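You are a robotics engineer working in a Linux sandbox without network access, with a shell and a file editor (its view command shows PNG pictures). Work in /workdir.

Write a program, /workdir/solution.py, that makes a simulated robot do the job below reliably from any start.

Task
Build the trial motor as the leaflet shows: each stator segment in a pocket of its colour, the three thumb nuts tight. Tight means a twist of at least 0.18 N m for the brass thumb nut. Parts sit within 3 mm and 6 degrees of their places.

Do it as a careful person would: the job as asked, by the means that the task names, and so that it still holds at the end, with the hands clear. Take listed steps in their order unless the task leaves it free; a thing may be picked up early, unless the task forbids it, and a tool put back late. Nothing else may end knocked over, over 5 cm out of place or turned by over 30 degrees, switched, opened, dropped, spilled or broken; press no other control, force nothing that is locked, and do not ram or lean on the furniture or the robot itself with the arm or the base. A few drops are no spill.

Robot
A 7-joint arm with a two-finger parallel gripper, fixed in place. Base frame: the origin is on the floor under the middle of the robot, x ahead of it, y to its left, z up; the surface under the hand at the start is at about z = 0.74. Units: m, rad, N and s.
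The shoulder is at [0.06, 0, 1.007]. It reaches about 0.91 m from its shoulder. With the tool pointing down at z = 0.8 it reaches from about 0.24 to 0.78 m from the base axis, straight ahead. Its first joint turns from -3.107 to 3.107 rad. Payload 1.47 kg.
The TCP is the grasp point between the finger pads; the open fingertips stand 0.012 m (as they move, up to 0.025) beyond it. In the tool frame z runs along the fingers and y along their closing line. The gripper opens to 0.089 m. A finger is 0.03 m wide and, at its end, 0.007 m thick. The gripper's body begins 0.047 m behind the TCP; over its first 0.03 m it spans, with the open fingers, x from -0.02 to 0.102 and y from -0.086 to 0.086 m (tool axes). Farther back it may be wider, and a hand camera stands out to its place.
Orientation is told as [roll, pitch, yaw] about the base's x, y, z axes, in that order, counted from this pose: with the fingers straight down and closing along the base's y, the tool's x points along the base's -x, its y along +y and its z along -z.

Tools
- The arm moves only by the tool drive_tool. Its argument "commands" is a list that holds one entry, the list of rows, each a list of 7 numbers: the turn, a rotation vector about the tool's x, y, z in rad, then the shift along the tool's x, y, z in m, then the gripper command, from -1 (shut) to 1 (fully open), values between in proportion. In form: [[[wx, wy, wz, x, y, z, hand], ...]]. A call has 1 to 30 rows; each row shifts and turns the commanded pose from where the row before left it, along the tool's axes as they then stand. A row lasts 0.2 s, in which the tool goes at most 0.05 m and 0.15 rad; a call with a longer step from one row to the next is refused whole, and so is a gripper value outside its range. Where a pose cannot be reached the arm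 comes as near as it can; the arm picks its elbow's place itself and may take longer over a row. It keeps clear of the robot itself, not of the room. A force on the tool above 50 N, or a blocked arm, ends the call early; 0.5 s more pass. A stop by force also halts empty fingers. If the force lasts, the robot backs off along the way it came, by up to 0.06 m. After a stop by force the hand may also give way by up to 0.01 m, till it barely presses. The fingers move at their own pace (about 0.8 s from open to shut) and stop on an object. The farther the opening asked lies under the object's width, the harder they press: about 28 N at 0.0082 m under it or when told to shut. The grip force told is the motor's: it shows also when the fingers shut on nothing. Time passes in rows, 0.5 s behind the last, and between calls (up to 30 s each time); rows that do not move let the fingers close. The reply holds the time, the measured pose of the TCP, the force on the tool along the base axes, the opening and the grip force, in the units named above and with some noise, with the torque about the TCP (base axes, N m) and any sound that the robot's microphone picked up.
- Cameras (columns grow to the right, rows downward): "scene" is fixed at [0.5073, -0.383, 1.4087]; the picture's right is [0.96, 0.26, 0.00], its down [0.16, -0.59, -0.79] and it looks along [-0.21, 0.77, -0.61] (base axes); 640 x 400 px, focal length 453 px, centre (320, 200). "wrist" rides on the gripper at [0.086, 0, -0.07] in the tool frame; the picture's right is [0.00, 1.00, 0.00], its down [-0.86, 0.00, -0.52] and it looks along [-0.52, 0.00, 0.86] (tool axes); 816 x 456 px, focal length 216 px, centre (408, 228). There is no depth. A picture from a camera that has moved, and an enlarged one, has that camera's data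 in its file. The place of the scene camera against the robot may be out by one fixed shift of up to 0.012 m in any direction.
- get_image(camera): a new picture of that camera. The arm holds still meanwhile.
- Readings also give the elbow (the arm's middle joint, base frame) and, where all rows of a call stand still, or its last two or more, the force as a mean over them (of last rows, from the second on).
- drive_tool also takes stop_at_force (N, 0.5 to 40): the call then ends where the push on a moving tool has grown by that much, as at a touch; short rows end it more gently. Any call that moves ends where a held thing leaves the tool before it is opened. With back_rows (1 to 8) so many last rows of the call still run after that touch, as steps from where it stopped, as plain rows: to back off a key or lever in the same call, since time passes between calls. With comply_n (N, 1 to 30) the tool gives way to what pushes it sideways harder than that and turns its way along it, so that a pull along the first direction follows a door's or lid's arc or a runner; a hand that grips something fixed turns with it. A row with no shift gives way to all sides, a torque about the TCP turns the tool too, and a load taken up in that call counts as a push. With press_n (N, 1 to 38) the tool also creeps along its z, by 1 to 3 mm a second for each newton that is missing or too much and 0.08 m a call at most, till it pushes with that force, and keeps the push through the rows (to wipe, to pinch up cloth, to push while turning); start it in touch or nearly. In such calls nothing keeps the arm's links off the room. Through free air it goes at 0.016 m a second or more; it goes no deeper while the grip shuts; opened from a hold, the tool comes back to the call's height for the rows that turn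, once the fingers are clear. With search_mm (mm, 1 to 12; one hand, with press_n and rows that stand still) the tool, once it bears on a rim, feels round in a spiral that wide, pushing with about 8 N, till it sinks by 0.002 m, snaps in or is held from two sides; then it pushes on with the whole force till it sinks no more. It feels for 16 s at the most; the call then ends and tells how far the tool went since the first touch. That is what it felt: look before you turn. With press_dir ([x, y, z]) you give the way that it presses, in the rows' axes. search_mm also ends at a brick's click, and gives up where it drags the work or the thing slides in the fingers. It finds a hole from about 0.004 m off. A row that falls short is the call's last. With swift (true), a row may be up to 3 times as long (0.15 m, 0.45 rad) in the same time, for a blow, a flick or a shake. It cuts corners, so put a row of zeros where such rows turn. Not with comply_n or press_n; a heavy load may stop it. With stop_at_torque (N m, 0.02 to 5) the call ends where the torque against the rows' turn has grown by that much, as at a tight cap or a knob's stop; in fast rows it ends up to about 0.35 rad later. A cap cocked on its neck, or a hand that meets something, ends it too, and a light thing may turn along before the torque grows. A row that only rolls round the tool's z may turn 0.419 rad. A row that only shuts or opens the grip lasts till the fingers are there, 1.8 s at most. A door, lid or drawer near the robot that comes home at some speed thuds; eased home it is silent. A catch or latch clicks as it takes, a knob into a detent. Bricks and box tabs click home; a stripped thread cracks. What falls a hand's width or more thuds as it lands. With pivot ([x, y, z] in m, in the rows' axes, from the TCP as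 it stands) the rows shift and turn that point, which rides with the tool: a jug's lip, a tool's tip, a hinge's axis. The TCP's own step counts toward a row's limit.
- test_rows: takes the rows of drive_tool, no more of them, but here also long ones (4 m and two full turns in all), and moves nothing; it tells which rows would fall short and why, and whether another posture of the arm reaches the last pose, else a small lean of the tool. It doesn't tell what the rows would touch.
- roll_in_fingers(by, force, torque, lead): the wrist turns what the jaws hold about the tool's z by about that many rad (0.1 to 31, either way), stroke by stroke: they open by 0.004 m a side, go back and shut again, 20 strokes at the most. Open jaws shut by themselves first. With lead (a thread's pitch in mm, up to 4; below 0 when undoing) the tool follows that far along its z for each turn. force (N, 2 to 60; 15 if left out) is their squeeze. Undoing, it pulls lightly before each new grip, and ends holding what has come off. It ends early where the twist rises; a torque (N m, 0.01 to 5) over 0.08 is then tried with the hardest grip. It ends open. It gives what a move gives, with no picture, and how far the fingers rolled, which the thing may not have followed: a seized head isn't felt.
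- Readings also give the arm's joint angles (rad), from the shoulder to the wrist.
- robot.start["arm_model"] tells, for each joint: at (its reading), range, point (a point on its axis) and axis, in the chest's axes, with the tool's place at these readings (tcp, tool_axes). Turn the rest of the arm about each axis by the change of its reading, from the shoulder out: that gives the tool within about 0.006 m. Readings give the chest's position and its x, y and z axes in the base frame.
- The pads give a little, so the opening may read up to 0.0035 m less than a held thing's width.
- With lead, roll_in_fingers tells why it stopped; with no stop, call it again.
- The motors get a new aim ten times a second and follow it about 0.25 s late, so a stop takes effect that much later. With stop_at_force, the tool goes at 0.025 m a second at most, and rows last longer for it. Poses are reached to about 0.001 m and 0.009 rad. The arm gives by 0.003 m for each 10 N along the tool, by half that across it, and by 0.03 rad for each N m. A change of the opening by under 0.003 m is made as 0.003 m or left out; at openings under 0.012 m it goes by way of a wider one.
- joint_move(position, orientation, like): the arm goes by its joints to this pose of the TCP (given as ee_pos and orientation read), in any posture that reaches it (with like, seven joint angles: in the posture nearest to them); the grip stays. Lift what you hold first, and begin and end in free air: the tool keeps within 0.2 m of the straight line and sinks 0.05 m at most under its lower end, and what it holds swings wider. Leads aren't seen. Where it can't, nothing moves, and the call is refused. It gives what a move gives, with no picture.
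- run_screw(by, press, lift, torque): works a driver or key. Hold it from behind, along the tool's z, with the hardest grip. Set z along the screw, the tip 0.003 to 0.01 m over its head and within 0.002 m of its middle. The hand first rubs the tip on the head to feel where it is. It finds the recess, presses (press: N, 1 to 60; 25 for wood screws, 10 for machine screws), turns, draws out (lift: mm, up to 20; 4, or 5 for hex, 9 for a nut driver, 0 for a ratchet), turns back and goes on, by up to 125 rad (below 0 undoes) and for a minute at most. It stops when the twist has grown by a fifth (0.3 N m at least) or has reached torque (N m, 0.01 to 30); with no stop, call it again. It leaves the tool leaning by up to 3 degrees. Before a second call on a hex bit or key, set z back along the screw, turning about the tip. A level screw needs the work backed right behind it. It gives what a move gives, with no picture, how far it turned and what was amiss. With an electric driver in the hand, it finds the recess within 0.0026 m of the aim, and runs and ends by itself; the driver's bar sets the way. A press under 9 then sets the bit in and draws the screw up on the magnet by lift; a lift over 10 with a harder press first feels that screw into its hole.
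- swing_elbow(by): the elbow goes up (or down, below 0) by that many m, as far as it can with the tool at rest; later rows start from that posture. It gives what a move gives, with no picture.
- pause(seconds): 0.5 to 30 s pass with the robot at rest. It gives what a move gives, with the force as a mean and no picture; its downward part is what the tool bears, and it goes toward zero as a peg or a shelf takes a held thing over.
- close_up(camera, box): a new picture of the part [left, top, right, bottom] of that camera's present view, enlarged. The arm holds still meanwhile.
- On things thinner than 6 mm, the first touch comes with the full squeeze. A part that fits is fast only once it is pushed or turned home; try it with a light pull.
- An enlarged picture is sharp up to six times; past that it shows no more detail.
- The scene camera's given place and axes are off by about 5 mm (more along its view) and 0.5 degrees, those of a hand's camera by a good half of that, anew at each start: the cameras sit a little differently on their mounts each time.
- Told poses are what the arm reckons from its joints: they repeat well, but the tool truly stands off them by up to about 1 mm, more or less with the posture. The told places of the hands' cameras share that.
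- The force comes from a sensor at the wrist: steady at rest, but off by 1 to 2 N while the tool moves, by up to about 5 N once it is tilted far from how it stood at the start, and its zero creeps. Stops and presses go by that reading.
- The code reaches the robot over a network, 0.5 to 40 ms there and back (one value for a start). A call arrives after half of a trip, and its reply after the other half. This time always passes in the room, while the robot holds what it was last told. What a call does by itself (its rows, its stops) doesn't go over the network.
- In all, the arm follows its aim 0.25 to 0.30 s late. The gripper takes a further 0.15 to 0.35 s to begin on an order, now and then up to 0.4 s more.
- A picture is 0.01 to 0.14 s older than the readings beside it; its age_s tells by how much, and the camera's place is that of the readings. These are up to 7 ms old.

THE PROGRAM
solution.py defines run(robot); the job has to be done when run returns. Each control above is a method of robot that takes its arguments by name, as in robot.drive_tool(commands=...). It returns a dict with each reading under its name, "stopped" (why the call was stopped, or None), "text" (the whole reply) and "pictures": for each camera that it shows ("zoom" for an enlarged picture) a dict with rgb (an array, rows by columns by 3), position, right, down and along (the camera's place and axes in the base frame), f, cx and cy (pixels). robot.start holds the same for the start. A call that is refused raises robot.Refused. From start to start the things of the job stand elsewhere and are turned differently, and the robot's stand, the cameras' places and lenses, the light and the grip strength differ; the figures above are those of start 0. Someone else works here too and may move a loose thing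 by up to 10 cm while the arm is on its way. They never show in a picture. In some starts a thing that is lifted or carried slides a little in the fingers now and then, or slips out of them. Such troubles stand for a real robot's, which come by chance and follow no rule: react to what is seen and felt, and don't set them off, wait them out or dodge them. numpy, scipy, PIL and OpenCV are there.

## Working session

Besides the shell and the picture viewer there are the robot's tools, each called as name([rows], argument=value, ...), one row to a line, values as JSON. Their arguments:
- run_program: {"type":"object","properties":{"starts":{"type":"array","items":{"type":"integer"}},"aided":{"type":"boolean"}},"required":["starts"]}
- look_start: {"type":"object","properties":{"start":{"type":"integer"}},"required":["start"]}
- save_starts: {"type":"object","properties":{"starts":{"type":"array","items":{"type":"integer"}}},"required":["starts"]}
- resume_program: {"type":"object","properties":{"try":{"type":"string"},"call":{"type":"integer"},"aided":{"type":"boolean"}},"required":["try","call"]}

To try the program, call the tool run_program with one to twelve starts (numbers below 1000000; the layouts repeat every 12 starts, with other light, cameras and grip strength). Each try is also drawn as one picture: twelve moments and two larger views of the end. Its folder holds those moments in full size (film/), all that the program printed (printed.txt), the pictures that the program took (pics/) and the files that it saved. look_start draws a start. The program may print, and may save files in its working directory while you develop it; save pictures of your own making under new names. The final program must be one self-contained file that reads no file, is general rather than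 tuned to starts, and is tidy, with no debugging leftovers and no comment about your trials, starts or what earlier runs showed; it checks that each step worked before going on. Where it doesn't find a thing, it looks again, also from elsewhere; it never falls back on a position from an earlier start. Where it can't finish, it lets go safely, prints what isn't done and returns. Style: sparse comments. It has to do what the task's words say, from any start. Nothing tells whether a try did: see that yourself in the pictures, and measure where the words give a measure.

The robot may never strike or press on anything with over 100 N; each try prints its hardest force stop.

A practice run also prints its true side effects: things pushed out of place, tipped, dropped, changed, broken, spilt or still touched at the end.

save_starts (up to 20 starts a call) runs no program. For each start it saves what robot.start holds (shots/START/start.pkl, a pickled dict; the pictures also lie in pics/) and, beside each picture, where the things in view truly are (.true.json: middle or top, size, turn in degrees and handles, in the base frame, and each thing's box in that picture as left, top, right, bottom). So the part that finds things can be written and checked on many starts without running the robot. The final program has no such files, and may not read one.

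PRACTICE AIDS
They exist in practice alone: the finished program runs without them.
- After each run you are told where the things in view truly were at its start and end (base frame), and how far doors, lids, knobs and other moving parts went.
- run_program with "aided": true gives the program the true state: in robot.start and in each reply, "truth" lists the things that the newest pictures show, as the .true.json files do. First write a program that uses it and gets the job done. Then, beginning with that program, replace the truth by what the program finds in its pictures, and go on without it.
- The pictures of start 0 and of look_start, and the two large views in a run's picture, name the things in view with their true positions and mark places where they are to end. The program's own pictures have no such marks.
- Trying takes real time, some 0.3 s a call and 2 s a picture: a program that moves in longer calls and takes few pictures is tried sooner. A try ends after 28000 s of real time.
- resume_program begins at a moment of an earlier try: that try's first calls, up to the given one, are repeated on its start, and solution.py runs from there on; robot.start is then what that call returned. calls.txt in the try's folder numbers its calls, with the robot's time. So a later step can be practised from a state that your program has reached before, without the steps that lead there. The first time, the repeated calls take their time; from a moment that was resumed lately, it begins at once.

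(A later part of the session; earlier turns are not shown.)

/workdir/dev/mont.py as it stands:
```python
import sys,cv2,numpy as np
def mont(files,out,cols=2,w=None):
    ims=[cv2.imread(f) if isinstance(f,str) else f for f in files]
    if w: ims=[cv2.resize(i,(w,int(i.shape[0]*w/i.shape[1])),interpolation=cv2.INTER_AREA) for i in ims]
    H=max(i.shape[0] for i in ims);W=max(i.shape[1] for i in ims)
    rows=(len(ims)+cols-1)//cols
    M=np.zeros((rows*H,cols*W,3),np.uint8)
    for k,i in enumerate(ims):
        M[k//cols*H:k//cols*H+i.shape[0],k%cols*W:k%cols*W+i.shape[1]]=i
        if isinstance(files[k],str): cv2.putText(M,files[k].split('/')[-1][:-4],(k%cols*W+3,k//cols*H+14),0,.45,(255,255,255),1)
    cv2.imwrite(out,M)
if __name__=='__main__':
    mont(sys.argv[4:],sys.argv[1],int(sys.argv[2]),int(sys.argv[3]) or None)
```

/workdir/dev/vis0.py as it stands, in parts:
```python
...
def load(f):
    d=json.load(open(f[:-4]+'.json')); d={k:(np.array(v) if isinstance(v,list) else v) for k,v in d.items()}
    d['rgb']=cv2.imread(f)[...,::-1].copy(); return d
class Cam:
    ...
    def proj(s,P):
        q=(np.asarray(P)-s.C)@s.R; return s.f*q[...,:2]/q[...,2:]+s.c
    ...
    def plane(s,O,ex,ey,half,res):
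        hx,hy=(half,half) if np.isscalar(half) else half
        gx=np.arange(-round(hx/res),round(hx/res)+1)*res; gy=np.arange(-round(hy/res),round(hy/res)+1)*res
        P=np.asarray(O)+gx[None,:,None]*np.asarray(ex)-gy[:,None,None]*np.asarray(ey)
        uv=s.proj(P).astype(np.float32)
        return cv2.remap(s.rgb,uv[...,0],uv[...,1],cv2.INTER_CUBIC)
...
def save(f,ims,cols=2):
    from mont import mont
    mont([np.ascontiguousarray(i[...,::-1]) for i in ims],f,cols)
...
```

run_program(starts=[13,14,16,17,18,19,20,21], aided=true)

```text
start 13: the program ran to its end; ended at 39 s after 36 calls; force stops 0; side effects: none; picture: runs/007_start13/film.png
truly, at the start (base frame, m): trial motor housing middle [0.535, 0.15, 0.794], turned -90.0 degrees; red stator segment middle [0.42, 0.212, 0.762], turned -99.0 degrees; yellow stator segment middle [0.383, 0.305, 0.762], turned -13.0 degrees; blue stator segment middle [0.502, 0.421, 0.762], turned -105.0 degrees; red stator segment middle [0.569, 0.39, 0.762], turned 73.0 degrees; yellow stator segment middle [0.426, 0.424, 0.762], turned -61.0 degrees; blue stator segment middle [0.607, 0.588, 0.762], turned 0.0 degrees; red stator segment middle [0.411, 0.585, 0.762], turned -130.0 degrees; yellow stator segment middle [0.461, 0.318, 0.762], turned -121.0 degrees; blue stator segment middle [0.653, 0.437, 0.762], turned 59.0 degrees; motor bearing middle [0.645, 0.244, 0.748], turned 135.0 degrees; motor bearing middle [0.339, 0.195, 0.748], turned 38.0 degrees; magnet rotor middle [0.811, -0.165, 0.799], turned -84.0 degrees; terminal ring middle [0.392, 0.06, 0.749], turned 0.0 degrees; three-armed end shield middle [0.58, -0.021, 0.749], turned -162.0 degrees; white spacer middle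 [0.648, -0.147, 0.748], turned 160.0 degrees
truly, at the end (base frame, m): trial motor housing middle [0.535, 0.15, 0.794], turned -90.0 degrees; red stator segment middle [0.42, 0.212, 0.762], turned -99.0 degrees; yellow stator segment middle [0.383, 0.305, 0.762], turned -13.0 degrees; blue stator segment middle [0.502, 0.421, 0.762], turned -105.0 degrees; red stator segment middle [0.569, 0.39, 0.762], turned 73.0 degrees; yellow stator segment middle [0.426, 0.424, 0.762], turned -61.0 degrees; blue stator segment middle [0.607, 0.588, 0.762], turned 0.0 degrees; red stator segment middle [0.411, 0.585, 0.762], turned -130.0 degrees; yellow stator segment middle [0.461, 0.318, 0.762], turned -121.0 degrees; blue stator segment middle [0.653, 0.437, 0.762], turned 59.0 degrees; motor bearing middle [0.645, 0.244, 0.748], turned 135.0 degrees; motor bearing middle [0.339, 0.195, 0.748], turned 38.0 degrees; magnet rotor middle [0.811, -0.165, 0.799], turned -84.0 degrees; terminal ring middle [0.392, 0.06, 0.749], turned 0.0 degrees; three-armed end shield middle [0.58, -0.021, 0.749], turned -162.0 degrees; white spacer middle [0.648, -0.147, 0.748], turned 160.0 degrees

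start 14: the program ran to its end; ended at 37 s after 36 calls; force stops 0; side effects: none; picture: runs/007_start14/film.png
truly, at the start (base frame, m): trial motor housing middle [0.535, 0.1, 0.794], turned -90.0 degrees; red stator segment middle [0.366, 0.419, 0.762], turned 145.0 degrees; yellow stator segment middle [0.513, -0.013, 0.762], turned -9.0 degrees; blue stator segment middle [0.616, 0.497, 0.762], turned 85.0 degrees; red stator segment middle [0.671, 0.002, 0.762], turned 11.0 degrees; yellow stator segment middle [0.571, 0.215, 0.762], turned -71.0 degrees; blue stator segment middle [0.73, 0.344, 0.762], turned 114.0 degrees; red stator segment middle [0.691, 0.253, 0.762], turned 108.0 degrees; yellow stator segment middle [0.645, 0.155, 0.762], turned -159.0 degrees; blue stator segment middle [0.47, 0.323, 0.762], turned -43.0 degrees; motor bearing middle [0.464, 0.391, 0.748], turned -99.0 degrees; motor bearing middle [0.673, 0.068, 0.748], turned 46.0 degrees; magnet rotor middle [0.605, -0.379, 0.799], turned -174.0 degrees; terminal ring middle [0.394, -0.2, 0.749], turned 33.0 degrees; three-armed end shield middle [0.573, -0.133, 0.749], turned -92.0 degrees; white spacer middle [0.333, 0.032, 0.748], turned 121.0 degrees
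truly, at the end (base frame, m): trial motor housing middle [0.535, 0.1, 0.794], turned -90.0 degrees; red stator segment middle [0.366, 0.419, 0.762], turned 145.0 degrees; yellow stator segment middle [0.513, -0.013, 0.762], turned -9.0 degrees; blue stator segment middle [0.616, 0.497, 0.762], turned 85.0 degrees; red stator segment middle [0.671, 0.002, 0.762], turned 11.0 degrees; yellow stator segment middle [0.571, 0.215, 0.762], turned -71.0 degrees; blue stator segment middle [0.73, 0.344, 0.762], turned 114.0 degrees; red stator segment middle [0.691, 0.253, 0.762], turned 108.0 degrees; yellow stator segment middle [0.645, 0.155, 0.762], turned -159.0 degrees; blue stator segment middle [0.47, 0.323, 0.762], turned -43.0 degrees; motor bearing middle [0.464, 0.391, 0.748], turned -99.0 degrees; motor bearing middle [0.673, 0.068, 0.748], turned 46.0 degrees; magnet rotor middle [0.605, -0.379, 0.799], turned -174.0 degrees; terminal ring middle [0.394, -0.2, 0.749], turned 33.0 degrees; three-armed end shield middle [0.573, -0.133, 0.749], turned -92.0 degrees; white spacer middle [0.748, -0.27, 0.748], turned 139.0 degrees

start 16: the program ran to its end; ended at 36 s after 36 calls; force stops 0; side effects: none; picture: runs/007_start16/film.png
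truly, at the start (base frame, m): trial motor housing middle [0.484, 0.343, 0.794], turned -45.0 degrees; red stator segment middle [0.339, 0.413, 0.762], turned -72.0 degrees; yellow stator segment middle [0.213, 0.519, 0.762], turned -130.0 degrees; blue stator segment middle [0.324, 0.263, 0.762], turned -44.0 degrees; red stator segment middle [0.603, 0.466, 0.762], turned -136.0 degrees; yellow stator segment middle [0.193, 0.459, 0.762], turned -129.0 degrees; blue stator segment middle [0.103, 0.446, 0.762], turned 134.0 degrees; red stator segment middle [0.368, 0.565, 0.762], turned -141.0 degrees; yellow stator segment middle [0.489, 0.516, 0.762], turned 56.0 degrees; blue stator segment middle [0.324, 0.609, 0.762], turned 2.0 degrees; motor bearing middle [0.569, 0.418, 0.748], turned -106.0 degrees; motor bearing middle [0.386, 0.46, 0.748], turned 59.0 degrees; magnet rotor middle [0.874, 0.324, 0.799], turned -164.0 degrees; terminal ring middle [0.542, 0.129, 0.749], turned -55.0 degrees; three-armed end shield middle [0.704, 0.262, 0.749], turned -62.0 degrees; white spacer middle [0.724, -0.041, 0.748], turned -99.0 degrees
truly, at the end (base frame, m): trial motor housing middle [0.484, 0.343, 0.794], turned -45.0 degrees; red stator segment middle [0.339, 0.413, 0.762], turned -72.0 degrees; yellow stator segment middle [0.213, 0.519, 0.762], turned -130.0 degrees; blue stator segment middle [0.324, 0.263, 0.762], turned -44.0 degrees; red stator segment middle [0.603, 0.466, 0.762], turned -136.0 degrees; yellow stator segment middle [0.193, 0.459, 0.762], turned -129.0 degrees; blue stator segment middle [0.103, 0.446, 0.762], turned 134.0 degrees; red stator segment middle [0.368, 0.565, 0.762], turned -141.0 degrees; yellow stator segment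 middle [0.489, 0.516, 0.762], turned 56.0 degrees; blue stator segment middle [0.324, 0.609, 0.762], turned 2.0 degrees; motor bearing middle [0.569, 0.418, 0.748], turned -106.0 degrees; motor bearing middle [0.386, 0.46, 0.748], turned 59.0 degrees; magnet rotor middle [0.874, 0.324, 0.799], turned -164.0 degrees; terminal ring middle [0.542, 0.129, 0.749], turned -55.0 degrees; three-armed end shield middle [0.704, 0.262, 0.749], turned -62.0 degrees; white spacer middle [0.724, -0.041, 0.748], turned -99.0 degrees

start 17: the program crashed; ended at 16 s after 19 calls; force stops 0; side effects: none; picture: runs/007_start17/film.png
truly, at the start (base frame, m): trial motor housing middle [0.449, 0.449, 0.794], turned -45.0 degrees; red stator segment middle [0.292, 0.51, 0.762], turned 128.0 degrees; yellow stator segment middle [0.173, 0.702, 0.762], turned 10.0 degrees; blue stator segment middle [0.401, 0.794, 0.762], turned 98.0 degrees; red stator segment middle [0.106, 0.622, 0.762], turned 162.0 degrees; yellow stator segment middle [0.337, 0.619, 0.762], turned 100.0 degrees; blue stator segment middle [0.476, 0.64, 0.762], turned -105.0 degrees; red stator segment middle [0.35, 0.386, 0.762], turned 20.0 degrees; yellow stator segment middle [0.324, 0.722, 0.762], turned 125.0 degrees; blue stator segment middle [0.126, 0.536, 0.762], turned -103.0 degrees; motor bearing middle [0.253, 0.399, 0.748], turned 95.0 degrees; motor bearing middle [0.361, 0.291, 0.748], turned -135.0 degrees; magnet rotor middle [0.853, 0.196, 0.764], turned -125.0 degrees; terminal ring middle [0.555, 0.22, 0.749], turned 35.0 degrees; three-armed end shield middle [0.708, 0.354, 0.749], turned 36.0 degrees; white spacer middle [0.651, 0.143, 0.748], turned -12.0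 degrees
truly, at the end (base frame, m): trial motor housing middle [0.449, 0.449, 0.794], turned -45.0 degrees; red stator segment middle [0.292, 0.51, 0.762], turned 128.0 degrees; yellow stator segment middle [0.173, 0.702, 0.762], turned 10.0 degrees; blue stator segment middle [0.401, 0.794, 0.762], turned 98.0 degrees; red stator segment middle [0.106, 0.622, 0.762], turned 162.0 degrees; yellow stator segment middle [0.337, 0.619, 0.762], turned 100.0 degrees; blue stator segment middle [0.476, 0.64, 0.762], turned -105.0 degrees; red stator segment middle [0.35, 0.386, 0.762], turned 20.0 degrees; yellow stator segment middle [0.324, 0.722, 0.762], turned 125.0 degrees; blue stator segment middle [0.126, 0.536, 0.762], turned -103.0 degrees; motor bearing middle [0.253, 0.399, 0.748], turned 95.0 degrees; motor bearing middle [0.361, 0.291, 0.748], turned -135.0 degrees; magnet rotor middle [0.853, 0.196, 0.764], turned -125.0 degrees; terminal ring middle [0.555, 0.22, 0.749], turned 35.0 degrees; three-armed end shield middle [0.708, 0.354, 0.749], turned 36.0 degrees; white spacer middle [0.706, 0.142, 0.748], turned -103.0 degrees
Traceback (most recent call last):
  File "solution.py", line 86, in run
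    a.jump(a.shoulder*[1,1,0]+.55*heading(az)+1.05*UP,hand(az+np.pi/2)); still()
    ~~~~~~^^^^^^^^^^^^^^^^^^^^^^^^^^^^^^^^^^^^^^^^^^^^^^^^^^^^^^^^^^^^^
  File "solution.py", line 48, in jump
    s.read(s.robot.joint_move(position=p.tolist(), orientation=Rot.from_matrix(R@DOWN).as_euler('xyz').tolist(), like=q.tolist()))
           ~~~~~~~~~~~~~~~~~~^^^^^^^^^^^^^^^^^^^^^^^^^^^^^^^^^^^^^^^^^^^^^^^^^^^^^^^^^^^^^^^^^^^^^^^^^^^^^^^^^^^^^^^^^^^^^^^^^^^^
Refused: it found no way there; nothing moved

start 18: the program crashed; ended at 20 s after 19 calls; force stops 0; side effects: none; picture: runs/007_start18/film.png
truly, at the start (base frame, m): trial motor housing middle [0.378, 0.449, 0.794], turned -45.0 degrees; red stator segment middle [0.221, 0.427, 0.762], turned -35.0 degrees; yellow stator segment middle [0.294, 0.251, 0.762], turned -129.0 degrees; blue stator segment middle [0.015, 0.661, 0.762], turned -30.0 degrees; red stator segment middle [0.333, 0.675, 0.762], turned 76.0 degrees; yellow stator segment middle [0.175, 0.39, 0.762], turned -96.0 degrees; blue stator segment middle [0.445, 0.589, 0.762], turned 31.0 degrees; red stator segment middle [0.16, 0.811, 0.762], turned 131.0 degrees; yellow stator segment middle [0.258, 0.725, 0.762], turned 5.0 degrees; blue stator segment middle [0.484, 0.542, 0.762], turned -9.0 degrees; motor bearing middle [0.281, 0.346, 0.748], turned -173.0 degrees; motor bearing middle [0.16, 0.53, 0.748], turned 113.0 degrees; magnet rotor middle [0.788, 0.199, 0.764], turned -119.0 degrees; terminal ring middle [0.431, 0.208, 0.749], turned -177.0 degrees; three-armed end shield middle [0.573, 0.37, 0.749], turned -73.0 degrees; white spacer middle [0.724, 0.355, 0.748], turned -71.0 degrees
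truly, at the end (base frame, m): trial motor housing middle [0.378, 0.449, 0.794], turned -45.0 degrees; red stator segment middle [0.221, 0.427, 0.762], turned -35.0 degrees; yellow stator segment middle [0.294, 0.251, 0.762], turned -129.0 degrees; blue stator segment middle [0.015, 0.661, 0.762], turned -30.0 degrees; red stator segment middle [0.333, 0.675, 0.762], turned 76.0 degrees; yellow stator segment middle [0.175, 0.39, 0.762], turned -96.0 degrees; blue stator segment middle [0.445, 0.589, 0.762], turned 31.0 degrees; red stator segment middle [0.16, 0.811, 0.762], turned 131.0 degrees; yellow stator segment middle [0.258, 0.725, 0.762], turned 5.0 degrees; blue stator segment middle [0.484, 0.542, 0.762], turned -9.0 degrees; motor bearing middle [0.281, 0.346, 0.748], turned -173.0 degrees; motor bearing middle [0.16, 0.53, 0.748], turned 113.0 degrees; magnet rotor middle [0.788, 0.199, 0.764], turned -119.0 degrees; terminal ring middle [0.431, 0.208, 0.749], turned -177.0 degrees; three-armed end shield middle [0.573, 0.37, 0.749], turned -73.0 degrees; white spacer middle [0.724, 0.355, 0.748], turned -71.0 degrees
Traceback (most recent call last):
  File "solution.py", line 86, in run
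    a.jump(a.shoulder*[1,1,0]+.55*heading(az)+1.05*UP,hand(az+np.pi/2)); still()
    ~~~~~~^^^^^^^^^^^^^^^^^^^^^^^^^^^^^^^^^^^^^^^^^^^^^^^^^^^^^^^^^^^^^
  File "solution.py", line 48, in jump
    s.read(s.robot.joint_move(position=p.tolist(), orientation=Rot.from_matrix(R@DOWN).as_euler('xyz').tolist(), like=q.tolist()))
           ~~~~~~~~~~~~~~~~~~^^^^^^^^^^^^^^^^^^^^^^^^^^^^^^^^^^^^^^^^^^^^^^^^^^^^^^^^^^^^^^^^^^^^^^^^^^^^^^^^^^^^^^^^^^^^^^^^^^^^
Refused: it found no way there; nothing moved

start 19: the program crashed; ended at 15 s after 19 calls; force stops 0; side effects: none; picture: runs/007_start19/film.png
truly, at the start (base frame, m): trial motor housing middle [0.414, 0.414, 0.794], turned -45.0 degrees; red stator segment middle [0.238, 0.634, 0.762], turned 121.0 degrees; yellow stator segment middle [0.321, 0.57, 0.762], turned 26.0 degrees; blue stator segment middle [0.502, 0.554, 0.762], turned -83.0 degrees; red stator segment middle [0.313, 0.287, 0.762], turned -131.0 degrees; yellow stator segment middle [0.433, 0.667, 0.762], turned 62.0 degrees; blue stator segment middle [0.137, 0.629, 0.762], turned 50.0 degrees; red stator segment middle [0.281, 0.382, 0.762], turned 45.0 degrees; yellow stator segment middle [0.027, 0.658, 0.762], turned 42.0 degrees; blue stator segment middle [0.184, 0.516, 0.762], turned 130.0 degrees; motor bearing middle [0.035, 0.563, 0.748], turned 45.0 degrees; motor bearing middle [0.574, 0.285, 0.748], turned 141.0 degrees; magnet rotor middle [0.69, 0.284, 0.799], turned -120.0 degrees; terminal ring middle [0.47, 0.207, 0.749], turned -30.0 degrees; three-armed end shield middle [0.606, 0.422, 0.749], turned -113.0 degrees; white spacer middle [0.645, 0.137, 0.748], turned 85.0 degrees
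truly, at the end (base frame, m): trial motor housing middle [0.414, 0.414, 0.794], turned -45.0 degrees; red stator segment middle [0.238, 0.634, 0.762], turned 121.0 degrees; yellow stator segment middle [0.321, 0.57, 0.762], turned 26.0 degrees; blue stator segment middle [0.502, 0.554, 0.762], turned -83.0 degrees; red stator segment middle [0.313, 0.287, 0.762], turned -131.0 degrees; yellow stator segment middle [0.433, 0.667, 0.762], turned 62.0 degrees; blue stator segment middle [0.137, 0.629, 0.762], turned 50.0 degrees; red stator segment middle [0.281, 0.382, 0.762], turned 45.0 degrees; yellow stator segment middle [0.027, 0.658, 0.762], turned 42.0 degrees; blue stator segment middle [0.184, 0.516, 0.762], turned 130.0 degrees; motor bearing middle [0.035, 0.563, 0.748], turned 45.0 degrees; motor bearing middle [0.574, 0.285, 0.748], turned 141.0 degrees; magnet rotor middle [0.69, 0.284, 0.799], turned -120.0 degrees; terminal ring middle [0.47, 0.207, 0.749], turned -30.0 degrees; three-armed end shield middle [0.606, 0.422, 0.749], turned -113.0 degrees; white spacer middle [0.645, 0.137, 0.748], turned 85.0 degrees
Traceback (most recent call last):
  File "solution.py", line 86, in run
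    a.jump(a.shoulder*[1,1,0]+.55*heading(az)+1.05*UP,hand(az+np.pi/2)); still()
    ~~~~~~^^^^^^^^^^^^^^^^^^^^^^^^^^^^^^^^^^^^^^^^^^^^^^^^^^^^^^^^^^^^^
  File "solution.py", line 48, in jump
    s.read(s.robot.joint_move(position=p.tolist(), orientation=Rot.from_matrix(R@DOWN).as_euler('xyz').tolist(), like=q.tolist()))
           ~~~~~~~~~~~~~~~~~~^^^^^^^^^^^^^^^^^^^^^^^^^^^^^^^^^^^^^^^^^^^^^^^^^^^^^^^^^^^^^^^^^^^^^^^^^^^^^^^^^^^^^^^^^^^^^^^^^^^^
Refused: it found no way there; nothing moved

start 20: the program ran to its end; ended at 40 s after 36 calls; force stops 0; side effects: none; picture: runs/007_start20/film.png
truly, at the start (base frame, m): trial motor housing middle [0.535, 0.15, 0.794], turned -90.0 degrees; red stator segment middle [0.391, 0.238, 0.762], turned -167.0 degrees; yellow stator segment middle [0.393, 0.515, 0.762], turned -66.0 degrees; blue stator segment middle [0.7, 0.511, 0.762], turned -126.0 degrees; red stator segment middle [0.398, 0.361, 0.762], turned 118.0 degrees; yellow stator segment middle [0.412, 0.446, 0.762], turned 128.0 degrees; blue stator segment middle [0.329, 0.266, 0.762], turned -111.0 degrees; red stator segment middle [0.507, 0.293, 0.762], turned -22.0 degrees; yellow stator segment middle [0.616, 0.442, 0.762], turned 127.0 degrees; blue stator segment middle [0.601, 0.291, 0.762], turned -130.0 degrees; motor bearing middle [0.691, 0.343, 0.748], turned -75.0 degrees; motor bearing middle [0.578, 0.366, 0.748], turned 47.0 degrees; magnet rotor middle [0.367, 0.045, 0.799], turned 28.0 degrees; terminal ring middle [0.463, -0.117, 0.749], turned 2.0 degrees; three-armed end shield middle [0.643, -0.043, 0.749], turned -118.0 degrees; white spacer middle [0.538, -0.228, 0.748], turned -30.0 degrees
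truly, at the end (base frame, m): trial motor housing middle [0.535, 0.15, 0.794], turned -90.0 degrees; yellow stator segment middle [0.393, 0.515, 0.762], turned -66.0 degrees; blue stator segment middle [0.7, 0.511, 0.762], turned -126.0 degrees; yellow stator segment middle [0.412, 0.446, 0.762], turned 128.0 degrees; red stator segment middle [0.507, 0.293, 0.762], turned -22.0 degrees; yellow stator segment middle [0.616, 0.442, 0.762], turned 127.0 degrees; blue stator segment middle [0.601, 0.291, 0.762], turned -130.0 degrees; motor bearing middle [0.691, 0.343, 0.748], turned -75.0 degrees; motor bearing middle [0.578, 0.366, 0.748], turned 47.0 degrees; magnet rotor middle [0.367, 0.045, 0.799], turned 28.0 degrees; terminal ring middle [0.463, -0.117, 0.749], turned 2.0 degrees; three-armed end shield middle [0.643, -0.043, 0.749], turned -118.0 degrees; white spacer middle [0.538, -0.228, 0.748], turned -30.0 degrees; white spacer middle [0.661, -0.217, 0.748], turned -168.0 degrees; white spacer middle [0.672, -0.277, 0.748], turned 31.0 degrees; brass thumb nut middle [0.36, -0.26, 0.748], turned 156.0 degrees

start 21: the program ran to its end; ended at 39 s after 36 calls; force stops 0; side effects: none; picture: runs/007_start21/film.png
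truly, at the start (base frame, m): trial motor housing middle [0.449, 0.308, 0.794], turned -45.0 degrees; red stator segment middle [0.539, 0.501, 0.762], turned -23.0 degrees; yellow stator segment middle [0.202, 0.599, 0.762], turned 13.0 degrees; blue stator segment middle [0.313, 0.519, 0.762], turned 129.0 degrees; red stator segment middle [0.581, 0.423, 0.762], turned 39.0 degrees; yellow stator segment middle [0.242, 0.504, 0.762], turned 30.0 degrees; blue stator segment middle [0.124, 0.418, 0.762], turned -175.0 degrees; red stator segment middle [0.119, 0.577, 0.762], turned 20.0 degrees; yellow stator segment middle [0.392, 0.448, 0.762], turned -146.0 degrees; blue stator segment middle [0.194, 0.341, 0.762], turned 38.0 degrees; motor bearing middle [0.151, 0.507, 0.748], turned 105.0 degrees; motor bearing middle [0.341, 0.206, 0.748], turned 152.0 degrees; magnet rotor middle [0.64, -0.07, 0.799], turned 6.0 degrees; terminal ring middle [0.474, 0.077, 0.749], turned -10.0 degrees; three-armed end shield middle [0.658, 0.209, 0.749], turned -29.0 degrees; white spacer middle [0.709, 0.092, 0.748], turned 141.0 degrees
truly, at the end (base frame, m): trial motor housing middle [0.449, 0.308, 0.794], turned -45.0 degrees; red stator segment middle [0.539, 0.501, 0.762], turned -23.0 degrees; yellow stator segment middle [0.202, 0.599, 0.762], turned 13.0 degrees; blue stator segment middle [0.313, 0.519, 0.762], turned 129.0 degrees; red stator segment middle [0.581, 0.423, 0.762], turned 39.0 degrees; yellow stator segment middle [0.242, 0.504, 0.762], turned 30.0 degrees; blue stator segment middle [0.124, 0.418, 0.762], turned -175.0 degrees; red stator segment middle [0.119, 0.577, 0.762], turned 20.0 degrees; yellow stator segment middle [0.392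, 0.448, 0.762], turned -146.0 degrees; blue stator segment middle [0.194, 0.341, 0.762], turned 38.0 degrees; motor bearing middle [0.151, 0.507, 0.748], turned 105.0 degrees; motor bearing middle [0.341, 0.206, 0.748], turned 152.0 degrees; magnet rotor middle [0.64, -0.07, 0.799], turned 6.0 degrees; terminal ring middle [0.474, 0.077, 0.749], turned -10.0 degrees; three-armed end shield middle [0.658, 0.209, 0.749], turned -29.0 degrees; white spacer middle [0.709, 0.092, 0.748], turned 141.0 degrees
```

```bash
cd /workdir; ls runs; python3 dev/mont.py v/a.png 3 544 $(ls runs/*_start17/pics/*zoom.png)
```

```text
002_start10
003_start10
004_start10
005_start0
007_start13
007_start14
007_start16
007_start17
007_start18
007_start19
007_start20
007_start21
```

View /workdir/v/a.png

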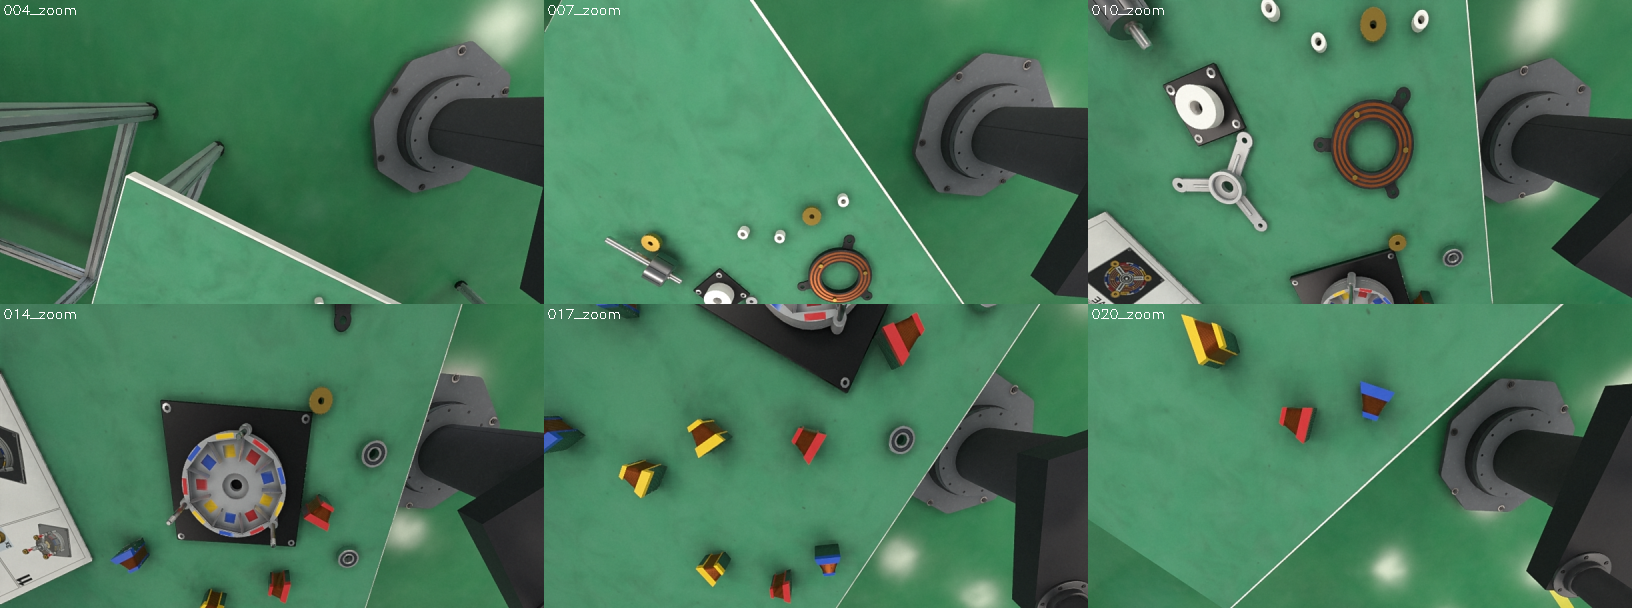

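```bash
cd /workdir/dev; cat > leaf.py <<'EOF'
from vis0 import *
import pickle
def corners(s):
    c=Cam(pickle.load(open(f'../shots/{s}/start.pkl','rb'))['pictures']['scene'])
    return c
from scipy.optimize import least_squares
# layout 4, scene of start 4 (from the earlier montage) and wrist/scene of others
c4=corners(4); c16=corners(16); c100=corners(100)
ims=[cv2.resize(c.rgb,None,fx=1.25,fy=1.25) for c in (c16,c100)]
save('../v/a.png',ims)
EOF
python3 leaf.py
```

```text
(no output)
```

View /workdir/v/a.png

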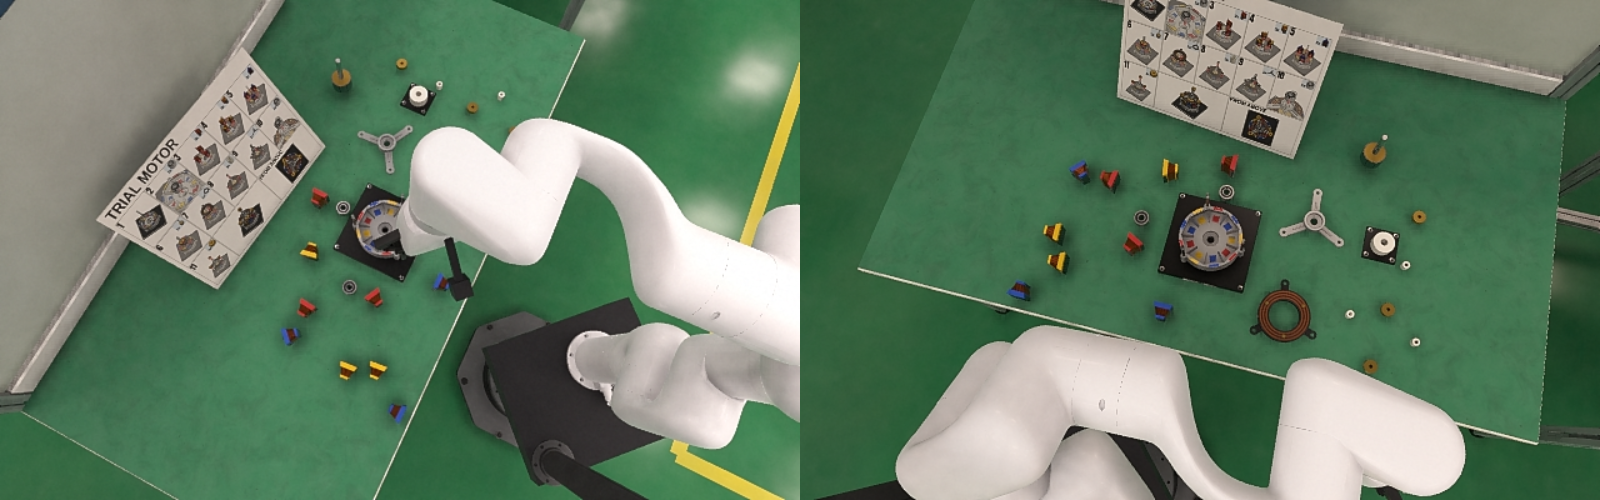

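```bash
cd /workdir/dev; cat > leaf.py <<'EOF'
from vis0 import *
import pickle
np.set_printoptions(suppress=True,precision=3)
def cam(s): return Cam(pickle.load(open(f'../shots/{s}/start.pkl','rb'))['pictures']['scene'])
c4,c16,c100=cam(4),cam(16),cam(100)
def tri(obs):
    r=least_squares(lambda P:np.concatenate([c.proj(P)-np.array(u) for c,u in obs]),[.7,.6,.8]); return r.x,np.round(abs(r.fun).max(),1)
k=1/1.25
BL=tri([(c16,(217*k,289*k)),(c100,(317*k,95*k)),(c4,(335,123))]);BR=tri([(c16,(325*k,146*k)),(c100,(493*k,158*k)),(c4,(441,192))])
TR=tri([(c16,(243*k,48*k)),(c100,(543*k,24*k)),(c4,(507,69))]);TL=tri([(c16,(96*k,219*k)),(c4,(376,14))])
print(BL,BR,TR,TL); d=TR[0]-BR[0]; print(np.linalg.norm(BR[0]-BL[0]),np.linalg.norm(d),np.degrees(np.arcsin(d[2]/np.linalg.norm(d))),np.hypot(*d[:2]))
ims=[]
for s in range(12):
    c=cam(s); t=json.load(open(f'../shots/{s}/pics/000_scene.true.json'))['things'][0]; a=np.radians(t['yaw']); ex=np.array([np.cos(a),np.sin(a),0]); f=np.array([-np.sin(a),np.cos(a),0])
    ey=f*np.cos(.9)+np.array([0,0,np.sin(.9)])
    ims.append(c.plane(np.array([*t['centre'][:2],.74])+.21*f+.15*ey,ex,ey,(.26,.17),.0013))
save('../v/a.png',ims,4)
EOF
python3 leaf.py
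```

```text
(array([0.497, 0.776, 0.682]), np.float64(3.0)) (array([0.751, 0.42 , 0.711]), np.float64(3.8)) (array([0.859, 0.506, 1.005]), np.float64(5.2)) (array([0.601, 0.85 , 0.995]), np.float64(0.7))
0.4385804816683115 0.32386112025827835 64.90939008069174 0.13733363363874143
```

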